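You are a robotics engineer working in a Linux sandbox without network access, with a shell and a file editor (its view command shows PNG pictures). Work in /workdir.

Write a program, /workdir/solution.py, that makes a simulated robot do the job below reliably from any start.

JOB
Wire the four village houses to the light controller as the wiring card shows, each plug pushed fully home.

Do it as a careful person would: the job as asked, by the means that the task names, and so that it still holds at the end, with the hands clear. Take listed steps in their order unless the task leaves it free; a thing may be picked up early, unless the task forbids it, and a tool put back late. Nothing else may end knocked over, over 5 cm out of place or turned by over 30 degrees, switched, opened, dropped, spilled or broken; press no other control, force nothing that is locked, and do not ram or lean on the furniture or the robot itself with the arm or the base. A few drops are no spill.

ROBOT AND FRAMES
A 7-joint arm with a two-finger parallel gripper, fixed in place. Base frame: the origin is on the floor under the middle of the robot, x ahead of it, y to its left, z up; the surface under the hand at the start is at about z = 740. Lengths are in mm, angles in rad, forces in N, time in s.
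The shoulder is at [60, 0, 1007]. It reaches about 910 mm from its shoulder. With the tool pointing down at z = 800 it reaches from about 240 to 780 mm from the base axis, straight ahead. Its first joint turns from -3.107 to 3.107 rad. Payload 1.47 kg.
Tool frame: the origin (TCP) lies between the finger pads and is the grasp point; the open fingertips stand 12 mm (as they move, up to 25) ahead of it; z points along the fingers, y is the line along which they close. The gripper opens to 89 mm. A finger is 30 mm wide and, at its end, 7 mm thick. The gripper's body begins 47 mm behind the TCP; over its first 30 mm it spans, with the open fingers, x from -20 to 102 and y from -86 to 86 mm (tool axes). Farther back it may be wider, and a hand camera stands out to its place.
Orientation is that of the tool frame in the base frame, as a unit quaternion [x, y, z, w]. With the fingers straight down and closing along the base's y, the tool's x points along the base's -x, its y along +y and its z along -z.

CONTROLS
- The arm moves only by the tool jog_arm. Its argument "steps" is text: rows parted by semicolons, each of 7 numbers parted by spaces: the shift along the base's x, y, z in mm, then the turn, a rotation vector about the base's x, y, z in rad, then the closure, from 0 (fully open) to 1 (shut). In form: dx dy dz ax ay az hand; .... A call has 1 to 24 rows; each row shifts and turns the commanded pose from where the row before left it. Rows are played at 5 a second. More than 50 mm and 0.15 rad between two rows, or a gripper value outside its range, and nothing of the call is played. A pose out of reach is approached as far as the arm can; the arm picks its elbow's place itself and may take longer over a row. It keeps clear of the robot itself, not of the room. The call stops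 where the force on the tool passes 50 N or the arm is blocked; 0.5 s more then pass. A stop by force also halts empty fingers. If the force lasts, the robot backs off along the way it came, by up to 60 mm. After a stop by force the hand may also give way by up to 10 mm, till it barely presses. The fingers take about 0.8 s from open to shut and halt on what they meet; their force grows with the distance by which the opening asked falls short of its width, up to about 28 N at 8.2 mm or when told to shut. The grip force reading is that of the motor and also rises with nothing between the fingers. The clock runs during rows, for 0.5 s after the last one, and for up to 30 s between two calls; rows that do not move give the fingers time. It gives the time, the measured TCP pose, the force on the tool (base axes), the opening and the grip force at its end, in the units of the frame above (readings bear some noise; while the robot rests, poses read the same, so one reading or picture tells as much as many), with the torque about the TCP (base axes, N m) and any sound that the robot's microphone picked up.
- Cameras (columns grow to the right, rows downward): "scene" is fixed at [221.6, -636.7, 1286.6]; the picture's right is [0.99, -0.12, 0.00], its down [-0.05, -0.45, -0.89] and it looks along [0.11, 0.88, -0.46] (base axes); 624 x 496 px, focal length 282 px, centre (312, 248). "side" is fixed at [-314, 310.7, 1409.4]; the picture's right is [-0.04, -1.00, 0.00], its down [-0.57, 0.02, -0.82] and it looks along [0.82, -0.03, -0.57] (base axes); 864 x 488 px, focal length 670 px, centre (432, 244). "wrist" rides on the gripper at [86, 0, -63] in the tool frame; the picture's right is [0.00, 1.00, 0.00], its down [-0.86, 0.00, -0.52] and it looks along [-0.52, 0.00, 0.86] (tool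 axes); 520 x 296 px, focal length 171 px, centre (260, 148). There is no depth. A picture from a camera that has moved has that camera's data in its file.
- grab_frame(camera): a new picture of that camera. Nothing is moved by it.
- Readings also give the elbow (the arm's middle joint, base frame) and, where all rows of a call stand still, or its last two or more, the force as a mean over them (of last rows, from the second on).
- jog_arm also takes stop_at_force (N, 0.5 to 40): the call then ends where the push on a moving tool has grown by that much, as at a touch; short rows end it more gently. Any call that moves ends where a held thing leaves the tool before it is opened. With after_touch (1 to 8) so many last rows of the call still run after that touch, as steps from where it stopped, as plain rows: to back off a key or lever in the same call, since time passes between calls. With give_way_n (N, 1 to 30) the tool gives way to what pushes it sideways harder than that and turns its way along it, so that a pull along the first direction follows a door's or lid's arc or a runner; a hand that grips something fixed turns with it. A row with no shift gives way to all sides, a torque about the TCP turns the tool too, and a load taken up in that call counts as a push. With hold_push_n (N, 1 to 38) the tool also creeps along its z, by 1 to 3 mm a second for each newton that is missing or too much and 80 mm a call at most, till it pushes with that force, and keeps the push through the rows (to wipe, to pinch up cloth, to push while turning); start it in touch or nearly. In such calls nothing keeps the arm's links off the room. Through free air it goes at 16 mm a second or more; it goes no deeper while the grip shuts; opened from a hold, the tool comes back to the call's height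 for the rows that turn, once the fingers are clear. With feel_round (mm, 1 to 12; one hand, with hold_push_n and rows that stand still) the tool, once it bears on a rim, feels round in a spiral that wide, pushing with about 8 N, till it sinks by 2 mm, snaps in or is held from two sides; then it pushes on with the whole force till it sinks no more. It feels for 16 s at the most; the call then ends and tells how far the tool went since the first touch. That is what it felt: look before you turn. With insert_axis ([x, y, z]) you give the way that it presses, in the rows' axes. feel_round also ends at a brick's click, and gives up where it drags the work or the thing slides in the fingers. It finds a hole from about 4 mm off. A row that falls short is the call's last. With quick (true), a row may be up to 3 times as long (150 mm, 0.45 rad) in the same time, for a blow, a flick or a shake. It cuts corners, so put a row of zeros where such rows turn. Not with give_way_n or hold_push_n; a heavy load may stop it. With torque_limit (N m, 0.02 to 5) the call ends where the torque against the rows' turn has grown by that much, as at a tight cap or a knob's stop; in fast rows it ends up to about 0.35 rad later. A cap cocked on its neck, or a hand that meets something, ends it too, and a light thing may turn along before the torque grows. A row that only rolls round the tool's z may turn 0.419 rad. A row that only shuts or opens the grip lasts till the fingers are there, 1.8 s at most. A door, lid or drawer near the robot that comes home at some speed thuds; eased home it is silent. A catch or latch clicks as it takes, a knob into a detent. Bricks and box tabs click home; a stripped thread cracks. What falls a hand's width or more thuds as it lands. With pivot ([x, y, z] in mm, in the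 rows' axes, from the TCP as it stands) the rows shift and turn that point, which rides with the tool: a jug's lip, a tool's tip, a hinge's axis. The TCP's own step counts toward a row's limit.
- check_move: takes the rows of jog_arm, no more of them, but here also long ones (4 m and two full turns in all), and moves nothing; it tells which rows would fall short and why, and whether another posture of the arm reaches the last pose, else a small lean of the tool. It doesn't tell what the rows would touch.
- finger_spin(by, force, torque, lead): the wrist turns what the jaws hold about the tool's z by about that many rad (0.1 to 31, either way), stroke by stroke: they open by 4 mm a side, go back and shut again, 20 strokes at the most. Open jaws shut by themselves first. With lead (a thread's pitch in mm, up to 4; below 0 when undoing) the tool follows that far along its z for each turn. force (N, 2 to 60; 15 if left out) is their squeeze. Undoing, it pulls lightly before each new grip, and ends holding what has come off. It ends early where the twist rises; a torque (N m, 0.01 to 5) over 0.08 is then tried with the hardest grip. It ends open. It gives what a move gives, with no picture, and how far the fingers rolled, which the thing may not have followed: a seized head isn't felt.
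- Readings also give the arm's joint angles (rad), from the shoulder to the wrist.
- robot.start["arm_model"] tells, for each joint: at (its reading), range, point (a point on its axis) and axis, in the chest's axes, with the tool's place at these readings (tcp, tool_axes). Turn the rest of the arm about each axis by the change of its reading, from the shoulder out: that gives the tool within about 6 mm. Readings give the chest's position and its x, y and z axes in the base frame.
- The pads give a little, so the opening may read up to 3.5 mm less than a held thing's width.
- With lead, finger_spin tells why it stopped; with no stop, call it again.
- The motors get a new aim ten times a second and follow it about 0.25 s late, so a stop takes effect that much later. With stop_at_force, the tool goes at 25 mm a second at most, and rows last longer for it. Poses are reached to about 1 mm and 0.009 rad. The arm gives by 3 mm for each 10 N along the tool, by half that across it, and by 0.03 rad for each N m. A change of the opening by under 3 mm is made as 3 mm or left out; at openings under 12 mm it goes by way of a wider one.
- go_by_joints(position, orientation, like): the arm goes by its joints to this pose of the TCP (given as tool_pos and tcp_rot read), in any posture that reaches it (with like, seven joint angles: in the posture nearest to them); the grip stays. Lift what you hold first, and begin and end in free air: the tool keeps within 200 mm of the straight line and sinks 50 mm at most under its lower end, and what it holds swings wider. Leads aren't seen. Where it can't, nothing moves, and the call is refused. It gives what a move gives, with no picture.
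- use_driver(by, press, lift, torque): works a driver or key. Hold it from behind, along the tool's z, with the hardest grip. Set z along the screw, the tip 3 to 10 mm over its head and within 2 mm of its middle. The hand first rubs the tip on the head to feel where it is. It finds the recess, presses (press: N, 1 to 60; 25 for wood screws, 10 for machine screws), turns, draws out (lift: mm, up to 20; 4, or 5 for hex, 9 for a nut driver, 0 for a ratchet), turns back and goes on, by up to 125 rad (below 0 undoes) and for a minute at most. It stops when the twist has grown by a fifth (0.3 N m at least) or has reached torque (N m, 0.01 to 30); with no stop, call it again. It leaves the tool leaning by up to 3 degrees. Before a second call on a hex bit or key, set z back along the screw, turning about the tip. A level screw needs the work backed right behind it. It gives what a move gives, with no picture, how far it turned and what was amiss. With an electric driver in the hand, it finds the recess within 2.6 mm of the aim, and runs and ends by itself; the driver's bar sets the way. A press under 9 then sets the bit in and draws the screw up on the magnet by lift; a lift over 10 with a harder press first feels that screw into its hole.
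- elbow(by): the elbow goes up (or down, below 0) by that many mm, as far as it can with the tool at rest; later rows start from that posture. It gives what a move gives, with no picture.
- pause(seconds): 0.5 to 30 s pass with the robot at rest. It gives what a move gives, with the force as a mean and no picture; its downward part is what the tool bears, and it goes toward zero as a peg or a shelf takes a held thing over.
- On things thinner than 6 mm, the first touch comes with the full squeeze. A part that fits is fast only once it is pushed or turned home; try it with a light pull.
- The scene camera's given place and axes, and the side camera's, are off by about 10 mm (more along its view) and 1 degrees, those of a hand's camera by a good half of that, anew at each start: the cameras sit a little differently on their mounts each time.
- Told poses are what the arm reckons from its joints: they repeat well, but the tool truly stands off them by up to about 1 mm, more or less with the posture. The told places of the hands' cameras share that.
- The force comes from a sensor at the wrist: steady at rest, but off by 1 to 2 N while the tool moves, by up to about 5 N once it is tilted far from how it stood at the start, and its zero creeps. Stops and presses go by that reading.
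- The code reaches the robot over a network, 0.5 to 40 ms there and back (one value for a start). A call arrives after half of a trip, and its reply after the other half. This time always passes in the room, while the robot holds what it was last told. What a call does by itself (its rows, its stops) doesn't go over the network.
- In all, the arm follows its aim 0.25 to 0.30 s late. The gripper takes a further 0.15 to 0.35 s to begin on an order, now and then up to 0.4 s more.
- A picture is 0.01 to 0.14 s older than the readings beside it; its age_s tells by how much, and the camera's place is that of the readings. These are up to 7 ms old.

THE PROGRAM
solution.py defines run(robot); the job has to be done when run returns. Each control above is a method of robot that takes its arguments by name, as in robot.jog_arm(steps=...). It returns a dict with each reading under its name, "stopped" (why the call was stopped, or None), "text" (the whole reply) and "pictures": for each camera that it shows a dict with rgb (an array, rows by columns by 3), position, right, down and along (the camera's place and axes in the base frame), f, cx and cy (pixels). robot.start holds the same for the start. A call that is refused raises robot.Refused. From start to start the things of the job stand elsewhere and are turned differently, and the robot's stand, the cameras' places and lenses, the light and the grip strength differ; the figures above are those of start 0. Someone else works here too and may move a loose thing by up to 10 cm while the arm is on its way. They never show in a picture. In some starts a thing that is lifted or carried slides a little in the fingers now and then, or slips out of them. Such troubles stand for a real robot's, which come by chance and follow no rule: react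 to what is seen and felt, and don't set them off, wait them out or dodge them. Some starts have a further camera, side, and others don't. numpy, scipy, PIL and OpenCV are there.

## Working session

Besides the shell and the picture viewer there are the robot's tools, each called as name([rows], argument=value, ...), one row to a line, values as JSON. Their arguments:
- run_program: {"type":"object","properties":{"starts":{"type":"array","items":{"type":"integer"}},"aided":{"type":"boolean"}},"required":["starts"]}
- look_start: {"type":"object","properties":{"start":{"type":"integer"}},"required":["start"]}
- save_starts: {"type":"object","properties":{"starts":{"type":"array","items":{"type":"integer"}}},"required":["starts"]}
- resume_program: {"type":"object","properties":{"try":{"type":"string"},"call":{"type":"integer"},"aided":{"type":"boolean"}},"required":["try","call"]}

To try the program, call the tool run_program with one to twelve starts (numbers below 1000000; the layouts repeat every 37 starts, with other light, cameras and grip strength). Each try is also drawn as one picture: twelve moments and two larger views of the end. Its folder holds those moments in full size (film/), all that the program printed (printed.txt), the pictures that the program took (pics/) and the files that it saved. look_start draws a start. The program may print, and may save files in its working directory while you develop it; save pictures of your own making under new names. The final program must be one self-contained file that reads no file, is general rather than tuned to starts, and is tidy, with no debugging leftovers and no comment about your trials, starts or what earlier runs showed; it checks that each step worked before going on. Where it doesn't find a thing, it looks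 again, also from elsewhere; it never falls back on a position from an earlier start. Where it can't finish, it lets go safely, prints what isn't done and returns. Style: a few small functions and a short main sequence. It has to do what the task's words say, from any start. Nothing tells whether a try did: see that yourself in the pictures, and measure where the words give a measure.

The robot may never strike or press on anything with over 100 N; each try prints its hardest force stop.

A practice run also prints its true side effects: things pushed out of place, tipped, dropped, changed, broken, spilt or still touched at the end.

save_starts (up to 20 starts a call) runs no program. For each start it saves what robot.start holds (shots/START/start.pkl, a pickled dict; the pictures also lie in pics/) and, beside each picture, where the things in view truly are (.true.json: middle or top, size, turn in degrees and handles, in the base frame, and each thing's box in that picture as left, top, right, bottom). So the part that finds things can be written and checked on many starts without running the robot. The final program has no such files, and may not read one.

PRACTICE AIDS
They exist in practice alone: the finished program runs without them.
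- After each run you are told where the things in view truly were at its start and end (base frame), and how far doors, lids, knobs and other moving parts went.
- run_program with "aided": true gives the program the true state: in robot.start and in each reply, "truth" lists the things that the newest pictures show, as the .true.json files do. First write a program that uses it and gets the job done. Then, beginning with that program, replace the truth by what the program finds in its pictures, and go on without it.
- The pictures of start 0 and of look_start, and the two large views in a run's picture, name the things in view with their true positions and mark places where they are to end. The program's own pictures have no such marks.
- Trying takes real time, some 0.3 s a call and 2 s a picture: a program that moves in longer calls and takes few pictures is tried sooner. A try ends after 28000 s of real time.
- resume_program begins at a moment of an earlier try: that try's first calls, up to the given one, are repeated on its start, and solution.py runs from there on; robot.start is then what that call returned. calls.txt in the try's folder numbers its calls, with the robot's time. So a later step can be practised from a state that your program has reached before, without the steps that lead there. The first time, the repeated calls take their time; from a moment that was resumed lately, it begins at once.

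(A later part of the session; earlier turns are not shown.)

View /workdir/tmp/a.png

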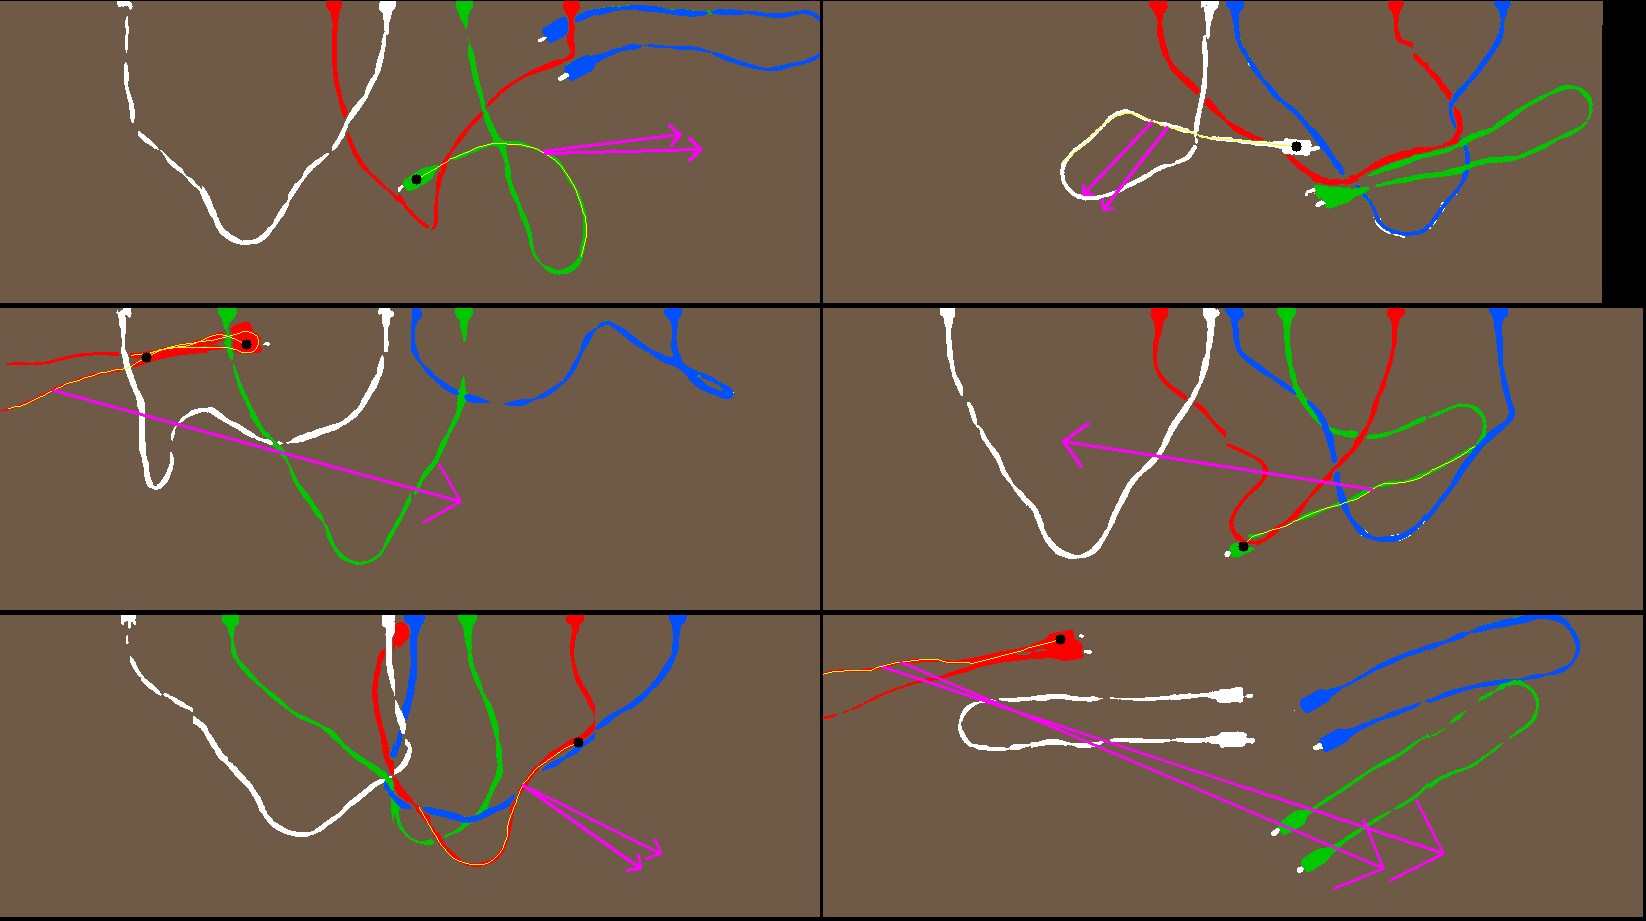

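```bash
cd /workdir && ls && ls dev tmp && wc -l dev/p*.py && cat dev/p1_head.py dev/p2_arm.py
```

```text
dev
dev_v016
mk.sh
old
pics
runs
shots
solution.py
start0
tmp
dev:
__pycache__
core.py
lab.py
p1_head.py
p2_arm.py
p3_eye.py
p4_map.py
p5_work.py
p8_log.py
p9_data.py
rec.py
x1.py
x2.py

tmp:
a.png
b.png
ba0.py
c1.py
c2.py
calls.py
ds.pkl
ds.py
ev.py
fin.py
fin2.py
fin3.py
find.py
geo.py
held.py
iktest.py
kin.py
mont.py
mont2.py
ov.py
plans.py
plug.py
pull.py
rowerr.py
rows.pkl
show.py
side.png
side_0.png
side_12.png
side_18.png
side_24.png
side_30.png
side_36.png
side_6.png
sideb_12.png
sideb_25.png
tr.py
v1.py
v2.py
v3.py
v4.py
wrist.png
x0.pkl
   92 dev/p1_head.py
  112 dev/p2_arm.py
  217 dev/p3_eye.py
  132 dev/p4_map.py
  342 dev/p5_work.py
   27 dev/p8_log.py
   17 dev/p9_data.py
  939 total
"""Wire the village houses to the light controller as the wiring card shows.

Places are in the row's frame (mm): its origin is on the table under the middle of the controller's
face, u runs along the row to the right, n into the row (the leads lie at n < 0), h is up.
A heading is the direction in the (u, n) plane in which a held plug's pin points.
"""
from collections import namedtuple

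import cv2
import numpy as np
from scipy.optimize import least_squares
from scipy.spatial.transform import Rotation

U, N, UP = np.eye(3)
TABLE_Z = 740.0

# The village
HOUSES = {"red": -278.0, "white": -163.0, "yellow": 163.0, "blue": 278.0}   # by their colours on the card
OUTLETS = {1: -69.0, 2: -23.0, 3: 23.0, 4: 69.0}
SOCKET_NAMES = dict(zip(["barn", "church", "school", "mill"] + [f"outlet {number}" for number in OUTLETS],
                        [*HOUSES.values(), *OUTLETS.values()]))
SOCKETS = sorted(SOCKET_NAMES.values())
SOCKET_H = 40.5
EDGE_N = -310.0      # the table's front edge
ROW_BOXES = [((-336, 0, 0), (336, 140, 62)), ((-105, 0, 0), (105, 140, 67)), ((-336, 28, 0), (-105, 140, 155)),
             ((105, 28, 0), (336, 140, 155)), ((-180, 28, 0), (-146, 65, 226))]

# The leads
COLOURS = ("blue", "red", "white", "green")
PLUG_H = 6.4         # height of a lying plug's axis
CABLE = 520.0
PLUG_SCORE = 0.66    # a plug in plain view matches the outline at least this well
SEATED = -13.0       # n of the middle of a plug that is home

# The hand
LEAN = 0.12          # leans the hand's body away from the roofs
TIPS_Z = 24.5        # from the TCP to the nearly shut fingertips
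GRIP_H = 27.0        # the TCP's height with the leaning fingertips just clear of the table
GRIP_BACK = 11.0     # the TCP stands this far behind a held plug's middle
PLUG_OPENING = 22.0
TUG = 7.0            # a carried lead that pulls this hard (N) has snagged
LANE_N, LANE_H = -135.0, 105.0   # from here outward and upward the hand can turn freely
FULL_OPENING = 88.9
SHOULDER = np.array([60.0, 0.0, 1007.0])
MAX_WINDING = 3.4    # the last joint's range, with what a swing of the elbow adds


class Stuck(Exception):
    """A step did not work out; the hand has to be freed and the table looked at again."""


def unit(angle):
    return np.array([np.cos(angle), np.sin(angle), 0.0])


def angle_of(vector):
    return np.arctan2(vector[1], vector[0])


def wrap(angle):
    return (angle + np.pi) % (2 * np.pi) - np.pi


def turn(rotvec):
    return cv2.Rodrigues(np.asarray(rotvec, float))[0]


def turn_between(a, b):
    return Rotation.from_matrix(b @ a.T).as_rotvec()


def attitude(heading, lean=0.0):
    """Tool axes with the fingers down, the camera behind the heading and the tips leaning ahead."""
    z = unit(heading) * np.sin(lean) - UP * np.cos(lean)
    x = -unit(heading) * np.cos(lean) - UP * np.sin(lean)
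    return np.c_[x, np.cross(z, x), z]


def lattice(us, ns, hs):
    return np.array([(u, n, h) for u in us for n in ns for h in hs], float)


def placed(points, poses):
    """Points (ahead, aside, up) as they lie for each of the poses (u, n, heading)."""
    cos, sin, (x, y, z) = np.cos(poses[:, 2:]), np.sin(poses[:, 2:]), points.T
    return np.stack(np.broadcast_arrays(poses[:, :1] + cos * x - sin * y, poses[:, 1:2] + sin * x + cos * y, z), -1)


def row_frame(pose):
    """Origin and axes of the row's frame in the base frame, from its x, y and yaw."""
    return np.array([pose[0], pose[1], TABLE_Z]), turn(UP * pose[2])


# ---------------------------------------------------------------- moving the arm

class Arm:
    """Moves the tool to poses given in the row's frame and keeps the newest readings."""

    def __init__(self, robot):
        self.robot, self.reply = robot, robot.start
        self.origin, self.axes = row_frame([0, 0, 0])
        self.aim, self.opening = self.base_pose(), FULL_OPENING

    def base_pose(self):
        return np.array(self.reply["tool_pos"]), Rotation.from_quat(self.reply["tcp_rot"]).as_matrix()

    p = property(lambda self: (self.base_pose()[0] - self.origin) @ self.axes)
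    rot = property(lambda self: self.axes.T @ self.base_pose()[1])
    target = property(lambda self: (self.aim[0] - self.origin) @ self.axes)
    heading = property(lambda self: angle_of(self.axes.T @ self.aim[1][:, 1]) - np.pi / 2)
    lean = property(lambda self: np.arctan2(-self.aim[1][2, 0], -self.aim[1][2, 2]))
    force = property(lambda self: np.array(self.reply["ft_force"]) @ self.axes)
    width = property(lambda self: self.reply["grip_width"])

    def winding(self, p, heading):
        """The last joint's angle for a pose with the elbow up, not wrapped."""
        return angle_of(p - (SHOULDER - self.origin) @ self.axes) - heading - np.pi

    def headings(self, p, heading):
        """The ways to turn to a heading at a place that the last joint allows, the shortest first."""
        now, joint = self.winding(self.target, self.heading), self.reply["joint angles"][6]
        offset = joint + wrap(now - joint) - now
        ways = self.heading + wrap(heading - self.heading) + 2 * np.pi * np.array([0, -1, 1])
        return sorted((way for way in ways if abs(self.winding(p, way) + offset) <= MAX_WINDING),
                      key=lambda way: abs(way - self.heading))

    def jog(self, rows, **options):
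        closure = 1 - self.opening / FULL_OPENING
        steps = ";".join(" ".join(f"{value:.5f}" for value in [*row, closure]) for row in rows)
        self.reply = self.robot.jog_arm(steps=steps, **options)

    def grip(self, opening):
        self.opening = opening
        self.jog(np.zeros((3, 6)))

    def line(self, p, heading=None, lean=None, step=45.0, **options):
        """Goes straight to a pose. Returns False if the move was stopped or fell short."""
        start = np.r_[self.target, self.heading, self.lean]
        goal = np.r_[p, start[3] if heading is None else heading, start[4] if lean is None else lean]
        count = int(max(np.linalg.norm((goal - start)[:3]) / step, np.linalg.norm((goal - start)[3:]) / 0.13)) + 1
        poses = [self.aim] + [(self.origin + self.axes @ pose[:3], self.axes @ attitude(*pose[3:]))
                              for pose in np.linspace(start, goal, count + 1)[1:]]
        rows = np.array([np.r_[b[0] - a[0], turn_between(a[1], b[1])] for a, b in zip(poses, poses[1:])])
        parts = (np.linalg.norm(rows[:, 3:], axis=1) / 0.145).astype(int) + 1
        rows = (rows / parts[:, None]).repeat(parts, 0)
        for done in range(0, len(rows), 24):
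            self.jog(rows[done:done + 24], **options)
            if self.reply["stopped"] or "out of reach" in self.reply["text"]:
                self.aim = self.base_pose()
                return False
        self.aim = poses[-1]
        return True

    def move(self, p, heading=None, lean=None, **options):
        if not self.line(p, heading, lean, **options):
            raise Stuck("a move was stopped" if self.reply["stopped"] else "a place is out of reach")

    def settle(self, p, heading, lean, within=0.5):
        """Goes to a pose near by in free air and corrects what the readings show to be off."""
        for _ in range(4):
            self.move(p, self.heading + wrap(heading - self.heading), lean)
            if np.linalg.norm(self.p - p) < within and np.linalg.norm(turn_between(self.rot, attitude(heading, lean))) < 0.012:
                break
            self.aim = self.base_pose()

    def to_lane(self):
        """Rises, then draws back from the row."""
        if self.target[2] < LANE_H - 1:
            self.move(np.r_[self.target[:2], LANE_H])
        if self.target[1] > LANE_N + 1:
            self.line(lane(self.target))

    def travel(self, p, heading, lean, later=None):
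        """Takes the empty hand to a place above the leads, turning only where it is clear of the row.
        Of two ways round it takes the one that suits a later place and heading."""
        self.to_lane()
        ways = self.headings(p, heading)
        if later:
            ways.sort(key=lambda way: min(abs(way - end) for end in self.headings(*later)))
        return self.line(lane(p), ways[0], lean) and (np.allclose(lane(p), p) or self.line(p))

    def unwind(self):
        """Brings the elbow back up if it has drifted aside, so that no joint runs into its end."""
        drift = abs(self.reply["joint angles"][2])
        if drift > 1.3:
            self.travel(np.array([np.clip(self.target[0], -100, 100), -190, 280]), self.side_heading(), 0.0)
            p, rot = self.aim
            like = [angle_of(p - SHOULDER), -0.2, 0, 2.1, 0, 1.2, wrap(self.winding(self.target, self.heading))]
            try:
                self.reply = self.robot.go_by_joints(position=p.tolist(), like=like,
                                                     orientation=Rotation.from_matrix(rot).as_quat().tolist())
            except self.robot.Refused:
                return
        elif drift > 0.3:
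            self.reply = self.robot.elbow(by=300)
        self.aim = self.base_pose()

    def side_heading(self):
        """The nearer heading along the row."""
        return np.pi if self.reply["joint angles"][6] > 0 else 0.0


def lane(p):
    return np.array([p[0], min(p[1], LANE_N), max(p[2], LANE_H)])
```

```bash
cd /workdir && cat dev/p3_eye.py dev/p4_map.py
```

```text
# ---------------------------------------------------------------- the hand camera and the row

View = namedtuple("View", "rgb position axes f centre clear")   # clear: the rows above the fingertips


class Eye:
    """The hand camera. Its mounting error (6 numbers) and the row's pose (3) are fitted together."""

    def __init__(self, arm):
        self.arm, self.fit, self.sightings = arm, np.zeros(9), []
        p, rot = arm.base_pose()
        self.mount = rot.T @ (arm.robot.start["pictures"]["wrist"]["position"] - p)

    def look(self):
        picture = self.arm.robot.grab_frame(camera="wrist")["pictures"]["wrist"]
        p, rot = self.arm.base_pose()
        view = View(picture["rgb"], p + rot @ self.mount, np.c_[picture["right"], picture["down"], picture["along"]],
                    picture["f"], np.array([picture["cx"], picture["cy"]]) - 0.5, 0)
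        tip = self.arm.p + self.arm.rot @ [18, 0, TIPS_Z if self.arm.width < 80 else 14]
        return view._replace(clear=self.project(view, tip)[1] - 3)

    def camera(self, view, fit=None):
        """The camera's place and axes in the row's frame."""
        fit = self.fit if fit is None else fit
        origin, axes = row_frame(fit[6:])
        return (view.position + view.axes @ fit[:3] - origin) @ axes, axes.T @ view.axes @ turn(fit[3:6])

    def project(self, view, points, fit=None):
        position, axes = self.camera(view, fit)
        rays = (points - position) @ axes
        return rays[..., :2] / np.maximum(rays[..., 2:], 1.0) * view.f + view.centre

    def sample(self, view, points):
        """The picture's colours at a grid of points (black outside of it)."""
        pixels = self.project(view, points).astype(np.float32)
        return cv2.remap(view.rgb, pixels, None, cv2.INTER_CUBIC).astype(np.float32)

    def find_socket(self, view, u, window):
        """Where a socket's middle shows on the row's face, or None: a pale ring on the controller, else a hole."""
        ring, cell = u in OUTLETS.values(), 0.5
        half = 11.5 if ring else 7.0
        span = np.arange(-half, half + cell, cell)
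        radius = np.hypot(*np.meshgrid(span, span))
        pattern = cv2.GaussianBlur(((radius > 3.3) & (radius < (9.3 if ring else 99))).astype(np.float32), (0, 0), 1.6)
        span = np.arange(-half - window, half + window + cell, cell)
        points = np.array([u, 0, SOCKET_H]) + span[None, :, None] * U + span[:, None, None] * UP
        pixels = self.project(view, points[[0, 0, -1, -1], [0, -1, 0, -1]])
        size = np.sqrt(cv2.contourArea(cv2.convexHull(pixels.astype(np.float32)))) / (span[-1] - span[0])
        if (pixels < 0).any() or (pixels > 2 * view.centre).any() or size < 0.36:
            return None
        match = cv2.matchTemplate(self.sample(view, points).mean(2), pattern, cv2.TM_CCOEFF_NORMED)
        i, j = np.unravel_index(match.argmax(), match.shape)
        if match[i, j] < (0.85 if ring else 0.75) or min(i, j) == 0 or max(i, j) == len(match) - 1:
            return None
        shift = np.array([j + peak(match[i, j - 1:j + 2]), 0, i + peak(match[i - 1:i + 2, j])]) * cell
        return np.array([u - window, 0, SOCKET_H - window]) + shift

    def calibrate(self, view, window):
        """Adds the sockets that a view shows to the fit. Returns their number."""
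        seen = [(u, self.find_socket(view, u, window)) for u in SOCKETS]
        seen = [(u, point) for u, point in seen if point is not None]
        if len(seen) < 3:
            return 0
        self.sightings.append((view, np.array([[u, 0, SOCKET_H] for u, _ in seen]),
                               self.project(view, np.array([point for _, point in seen]))))

        def misfit(fit):
            errors = [(self.project(v, points, fit) - pixels).ravel() for v, points, pixels in self.sightings]
            return np.concatenate(errors + [fit[:3] / 20, fit[3:6] / 0.04])

        self.fit = least_squares(misfit, self.fit, loss="soft_l1", f_scale=0.4, x_scale=[1] * 3 + [0.003] * 3 + [1, 1, 0.003]).x
        self.arm.origin, self.arm.axes = row_frame(self.fit[6:])
        return len(seen)


def peak(three):
    """Offset of a parabola's top from the middle of three values."""
    return (three[0] - three[2]) / (2 * (three[0] - 2 * three[1] + three[2]) - 1e-9)


def locate(eye, view, looks, poses):
    """The pose (u, n, yaw) of a thing at which its points best meet their masks, and the share that do."""
    looks = [(np.pad(mask, 1), points) for mask, points in looks]

    def score(poses):
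        total = 0
        for mask, points in looks:
            pixels = (eye.project(view, placed(points, poses)) + 1.5).astype(int).clip(0, np.array(mask.shape[::-1]) - 1)
            total = total + mask[pixels[..., 1], pixels[..., 0]].mean(1)
        return total / len(looks)

    scores, dice = score(poses), np.random.default_rng(0)
    for spread in (1.0, 0.5, 0.25):
        best = poses[np.argsort(-scores)[:60]]
        poses = (best[:, None] + dice.normal(size=(60, 60, 3)) * spread * np.array([10, 10, 0.04])).reshape(-1, 3)
        scores = score(poses)
    return poses[np.argsort(-scores)[:30]].mean(0), scores.max()


def gable(u):
    return np.r_[lattice([u - 32, u + 32], [40], [72, 108]), lattice([u - 12, u + 12], [40], [120])]


def spot_row(eye, view):
    """Sets the row's pose to what best explains a view's colours. Returns the share that it explains."""
    image = cv2.GaussianBlur(view.rgb.astype(np.float32), (0, 0), 0.8) + 1
    (r, g, b), value = image.transpose(2, 0, 1), image.max(2)
    tint = 1 - image.min(2) / value
    dark, pale = (value < 95) & (tint < 0.35), (value > 95) & (tint < 0.24)
    table = (tint > 0.24) & (tint < 0.52) & (r > g) & (g > b) & (g > 0.72 * r)
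    looks = [((g < 0.5 * r) & (b < 0.5 * r), gable(HOUSES["red"])), (b > 1.4 * r, gable(HOUSES["blue"])),
             ((b < 0.35 * r) & (g > 0.58 * r), gable(HOUSES["yellow"])),
             (dark, lattice(range(-92, 93, 46), [0], [10, 56])), (dark, lattice(range(-92, 93, 46), [6, 60], [66])),
             (pale, lattice([-320, -240, -200, -120], [0], [12, 52])), (pale, lattice([320, 240, 200, 120], [0], [12, 52])),
             (table, lattice(range(-300, 301, 120), [-8], [0]))]
    distance, azimuth, skew = lattice(np.arange(420, 880, 16), angle_of(view.axes[:, 2]) + np.arange(-1.1, 1.1, 0.025),
                                      np.arange(-0.8, 0.81, 0.07)).T
    eye.fit, eye.sightings = np.zeros(9), []
    eye.fit[6:], share = locate(eye, view, looks, np.c_[distance * np.cos(azimuth), distance * np.sin(azimuth),
                                                         azimuth + skew - np.pi / 2])
    return share


def find_row(arm, eye):
    """Looks round from high up until the row is in view, then measures it and the camera from near by."""
    for heading in (0.7, 0.0, 1.4, -0.6, 2.0):
        arm.origin, arm.axes = row_frame([0, 0, 0])
        arm.line(np.r_[arm.target[:2], max(arm.target[2], 320)])
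        p = 390 * unit(heading + 0.3) + 320 * UP
        arm.line(p, arm.headings(p, heading)[0], 0.15)
        if spot_row(eye, eye.look()) > 0.55 and measure_row(arm, eye):
            return
    raise Stuck("the row of houses was not found")


def measure_row(arm, eye):
    arm.origin, arm.axes = row_frame(eye.fit[6:])
    arm.travel(np.array([-40, -190, 270]), np.pi / 2 - 0.3, 0.3)
    view = eye.look()
    if spot_row(eye, view) < 0.6 or not eye.calibrate(view, 14):
        return False
    views = 0
    for u, h, skew in ((0, 150, -0.3), (-130, 110, -0.9), (130, 110, 0.9), (0, 110, 0.3)):
        arm.travel(np.array([u, LANE_N, h]), np.pi / 2 + skew, 0.1)
        arm.grip(FULL_OPENING)
        views += eye.calibrate(eye.look(), 9) > 0
    return views >= 3


# ---------------------------------------------------------------- the wiring card

CARD_LINES = np.array([272.5, 229.5, 186.0, 142.0])   # heights of its four lines
DIGITS = {1: [(-6, 9), (3, 15), (3, -15)],
          2: [(-7, 9), (-3, 15), (4, 15), (7, 9), (4, 1), (-7, -15), (8, -15)],
          3: [(-7, 10), (-2, 15), (6, 12), (5, 4), (0, 1), (8, -6), (6, -13), (-2, -15), (-7, -10)],
          4: [(5, -15), (5, 15), (1, 15), (-8, -7), (9, -7)]}


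def on_card(xs, hs):
    """Points on the card's leaning face, in the card's own frame."""
    points = lattice(xs, [0], np.ravel(hs))
    return points + np.outer(0.47 * (points[:, 2] - 261), N)


def spot_card(eye, view):
    grey = cv2.GaussianBlur(view.rgb.min(2).astype(np.float32), (0, 0), 0.7) + 1
    ink = ((1 - grey / cv2.dilate(grey, np.ones((13, 13)))) / 0.5).clip(0, 1)
    paper = (1 - ink) * (grey > 0.72 * view.rgb.max(2))
    lines = CARD_LINES[:, None]
    looks = [(ink, on_card([155, 163], lines + [-13, -4, 4, 13])), (ink, on_card(range(-48, 121, 24), lines - 9.5)),
             (ink, np.r_[on_card([-188, -166], lines - 6), on_card(range(-140, -70, 20), lines)]),
             (paper, on_card([-203, 137, 180, 200], lines + [-14, 0, 14])),
             (paper, np.r_[on_card([-45, -30, 100, 118], lines + [2, 14]), on_card([-130, -90], lines + [-20, 20])])]
    return locate(eye, view, looks, lattice(np.arange(-220, 221, 8), np.arange(190, 360, 14), np.arange(-0.25, 0.26, 0.06)))


def hue(tint):
    """The name of a printed colour, given as a share of the paper's."""
    r, g, b = tint
    strength = {"red": r - max(g, b), "green": g - max(r, b), "blue": b - max(r, g), "yellow": min(r, g) - b}
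    return "white" if tint.mean() > 0.88 else max(strength, key=strength.get)


def digit(patch):
    def likeness(number):
        pattern = np.zeros((44, 32), np.float32)
        cv2.polylines(pattern, [np.array(DIGITS[number]) + (16, 22)], False, 1.0, 5)
        return cv2.matchTemplate(patch, -cv2.GaussianBlur(pattern, (0, 0), 2), cv2.TM_CCOEFF_NORMED).max()
    return max(DIGITS, key=likeness)


def read_lines(eye, view):
    """Each line's house, lead colour and outlet."""
    pose, _ = spot_card(eye, view)

    def patch(xs, hs):
        return eye.sample(view, placed(on_card(xs, hs), pose[None]).reshape(len(xs), len(hs), 3).transpose(1, 0, 2))

    def colour(xs, hs):
        return np.median(patch(xs, hs).reshape(-1, 3), 0)

    return [(hue(colour(range(-187, -166, 4), h + np.arange(-10, 1, 2)) / colour(range(-145, -70, 5), [h + 20])),
             hue(colour(range(-45, 120, 5), h + np.arange(-11, -7.5)) / colour([-45, -35, 105, 115], [h + 4, h + 12])),
             digit(patch(range(138, 181), h + np.arange(-27, 28)).mean(2))) for h in CARD_LINES]


def read_card(arm, eye):
    """For each lead's colour, the places u of its two sockets."""
    for u, h, lean in ((0, 370, 0.85), (90, 420, 0.8), (-90, 420, 0.8), (0, 330, 0.95), (160, 370, 0.9)):
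        arm.travel(np.array([u, LANE_N, h]), np.pi / 2 + 0.25, lean)
        view = eye.look()
        lines = read_lines(eye, view)
        LOG("card", view, lines)
        if [set(column) for column in zip(*lines)] == [set(HOUSES), set(COLOURS), set(OUTLETS)]:
            return {colour: sorted([HOUSES[house], OUTLETS[outlet]]) for house, colour, outlet in lines}
    raise Stuck("the wiring card could not be read")


# ---------------------------------------------------------------- finding the leads

Plug = namedtuple("Plug", "colour p heading score")
TABLE, UNSEEN = len(COLOURS), len(COLOURS) + 1
TRACK_STEP = 4
# The leads' colours and the table's own, each divided by the table's, and how far shade may dim them
TINTS = np.array([[0.38, 0.70, 1.55], [1.24, 0.43, 0.50], [1.62, 1.87, 2.33], [0.51, 1.10, 0.79], [1, 1, 1]])
DIMMEST = (0.5, 0.5, 0.66, 0.5, 0.2)


def classify(tints):
    """Which of TINTS each colour is nearest to, with shade allowed for."""
    misses = []
    for tint, dimmest in zip(TINTS, DIMMEST):
        light = (tints @ tint / (tint @ tint)).clip(dimmest, 1.25)
        misses.append(((tints - light[:, None] * tint) ** 2).sum(1))
    return np.argmin(np.transpose(misses) * [1, 1, 1.2, 0.55, 1], 1)


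def plug_outline(slope):
    """Points on and round a plug seen at a slope along its axis, and weights: above 0 where its colour shows."""
    points = lattice(np.arange(-36, 37, 1.5), np.arange(-10.5, 11, 1.5), [0])
    x, y = points[:, 0], abs(points[:, 1])
    bulge = slope * np.sqrt((42 - y ** 2).clip(0))
    half = np.select([x > 13.5 + bulge, x > -12.5 - bulge, x > -23], [-9, 6.5, 3.5], 2.0)
    weights = np.where(y < half, 1.0, -0.5 * (y > half + 1) * (y < half + 4.6))
    weights[(x > 14 + bulge) & (x < 20 + bulge) & (y > 2) & (y < 7)] = -1.0
    weights[(x > 27) & (y < 4)] = -0.7
    return points[weights != 0], weights[weights != 0] / abs(weights).sum()


class Plan:
    """The table from above, in cells of 1 mm: which lead's colour lies where."""

    def __init__(self, eye, views, left=-540, right=540, height=PLUG_H):
        self.corner = np.array([left, EDGE_N + 6])
        u, n = np.meshgrid(np.arange(left, right), np.arange(self.corner[1], 0))
        points = np.stack([u, n, np.full(u.shape, height)], -1)
        self.labels, nearest = np.full(u.shape, UNSEEN), np.full(u.shape, np.inf)
        for view in views:
            pixels = eye.project(view, points)
            seen = (pixels > 1).all(2) & (pixels < [2 * view.centre[0] - 1, view.clear]).all(2)
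            distance = np.linalg.norm(points - eye.camera(view)[0], axis=2)
            better = seen & (distance < nearest)
            if better.any():
                rgb = eye.sample(view, points)
                self.labels[better] = classify(rgb[better] / np.median(rgb[seen], 0))
                nearest[better] = distance[better]
        self.labels[[0, -1]] = self.labels[:, [0, -1]] = UNSEEN

    def read(self, image, places):
        cells = np.rint(places[..., 1::-1] - self.corner[::-1]).astype(int).clip(0, np.array(image.shape) - 1)
        return image[cells[..., 0], cells[..., 1]]

    def places(self, mask):
        return np.argwhere(mask)[:, ::-1] + self.corner

    def lead(self, colour):
        return self.labels == COLOURS.index(colour)

    def evidence(self, colour):
        """1 where a lead shows, -1 on the bare table, 0 where it may be hidden."""
        return cv2.GaussianBlur(self.lead(colour) * 1.0 - (self.labels == TABLE), (0, 0), 0.8)

    def plugs(self, colour, slope=0.15):
        """What may be plugs of a colour, whole or half hidden, the clearest first."""
        evidence, (outline, weights), found = self.evidence(colour), plug_outline(slope), []
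        thick = self.places(cv2.blur(self.lead(colour) * 1.0, (9, 9)) > 0.7)[::2]
        poses = np.array([[*place, angle] for place in thick for angle in np.arange(0, 6.28, 0.2)]).reshape(-1, 3)
        scores = self.read(evidence, placed(outline, poses)) @ weights
        while len(found) < 4 and len(poses):
            near = poses[scores.argmax()] + lattice(*[np.arange(-2, 2.1, 0.5)] * 2, np.arange(-0.2, 0.21, 0.025))
            fine = self.read(evidence, placed(outline, near)) @ weights
            pose = near[np.argsort(-fine)[:12]].mean(0)
            found.append(Plug(colour, np.r_[pose[:2], PLUG_H], pose[2], fine.max()))
            ahead, aside = ((poses[:, :2] - pose[:2]) @ turn(UP * pose[2])[:2, :2]).T
            apart = (abs(ahead) > 24) | (abs(aside) > 10)
            poses, scores = poses[apart], scores[apart]
        return found

    def crowding(self, poses, length, near):
        """For each pose, the share of the strips under the two fingers that leads take up."""
        strips = lattice(np.arange(-length / 2, length / 2, 2), np.r_[-near:-21:-2, near:21:2], [0])
        return self.read(self.labels < TABLE, placed(strips, poses)).mean(1)

    def overhangs(self, colour):
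        """The places where a lead runs over the table's front edge."""
        rim = self.lead(colour)[:14].astype(np.uint8)
        _, _, boxes, middles = cv2.connectedComponentsWithStats(cv2.morphologyEx(rim, cv2.MORPH_CLOSE, np.ones((3, 3))))
        return [middle + self.corner for box, middle in zip(boxes[1:], middles[1:]) if box[3] > 9]

    def follow(self, colour, start, heading=None):
        """Places TRACK_STEP apart along half a lead from a place on it, going straight on where cables cross."""
        own = cv2.GaussianBlur(self.lead(colour) * 1.0, (0, 0), 1.5)
        others = cv2.dilate(((self.labels < TABLE) & ~self.lead(colour)).astype(np.uint8), np.ones((5, 5)))
        gain = np.maximum((3 * own).clip(0, 1.5) - 0.5, 0.45 * others - 0.5) - (self.labels == UNSEEN)
        bends = np.linspace(-0.45, 0.45, 7)
        tracks = lattice(start[:1], start[1:2], np.arange(0, 6.28, 0.15) if heading is None else [heading])[:, None]
        scores, best, top = np.zeros(len(tracks)), tracks[0], 0
        while len(tracks) and tracks.shape[1] * TRACK_STEP < CABLE / 2:
            parents = np.arange(len(tracks)).repeat(len(bends))
            headings = (tracks[:, -1, 2:] + bends).ravel()
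            steps = np.c_[tracks[parents, -1, :2] + TRACK_STEP * np.c_[np.cos(headings), np.sin(headings)], headings]
            scores = (scores[:, None] - 3 * bends ** 2).ravel() + self.read(gain, steps)
            order = np.argsort(-scores)
            keep = order[np.sort(np.unique(np.rint(steps[order] / [2.5, 2.5, 0.25]), axis=0, return_index=True)[1])][:400]
            keep = keep[scores[keep] > top - 5]
            tracks, scores = np.concatenate([tracks[parents[keep]], steps[keep, None]], 1), scores[keep]
            if len(keep) and scores[0] > top:
                best, top = tracks[0], scores[0]
        return best[:, :2]

    def seat(self, colour, u):
        """How far along n the middle of a plug in front of a socket is, going by its rear end, or None."""
        ns = np.arange(-3, -48, -1)
        rows = self.read(self.lead(colour), lattice(u + np.arange(-14, 15), ns, [0])).reshape(-1, len(ns))
        wide = rows.sum(0) > 9.5
        fits = [(2 * wide[max(k - 16, 0):k].mean() - wide[k:k + 8].mean(), n) for k, n in enumerate(ns) if n < -18]
        return max(fits)[1] + 13 if max(fits)[0] > 1.1 else None


def survey(arm, eye, again=False):
    """Maps the table from places along the row; a second look is taken from other places."""
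    arm.opening = FULL_OPENING
    heading, views = arm.side_heading(), []
    for u in sorted((-360, -190, -20, 150, 320) if again else (-300, -100, 100, 300), reverse=bool(arm.p[0] > 0)):
        arm.travel(np.array([u, -150, 280]) - attitude(heading, -0.3) @ eye.mount, heading, -0.3)
        views.append(eye.look())
        arm.unwind()
    return Plan(eye, views)
```

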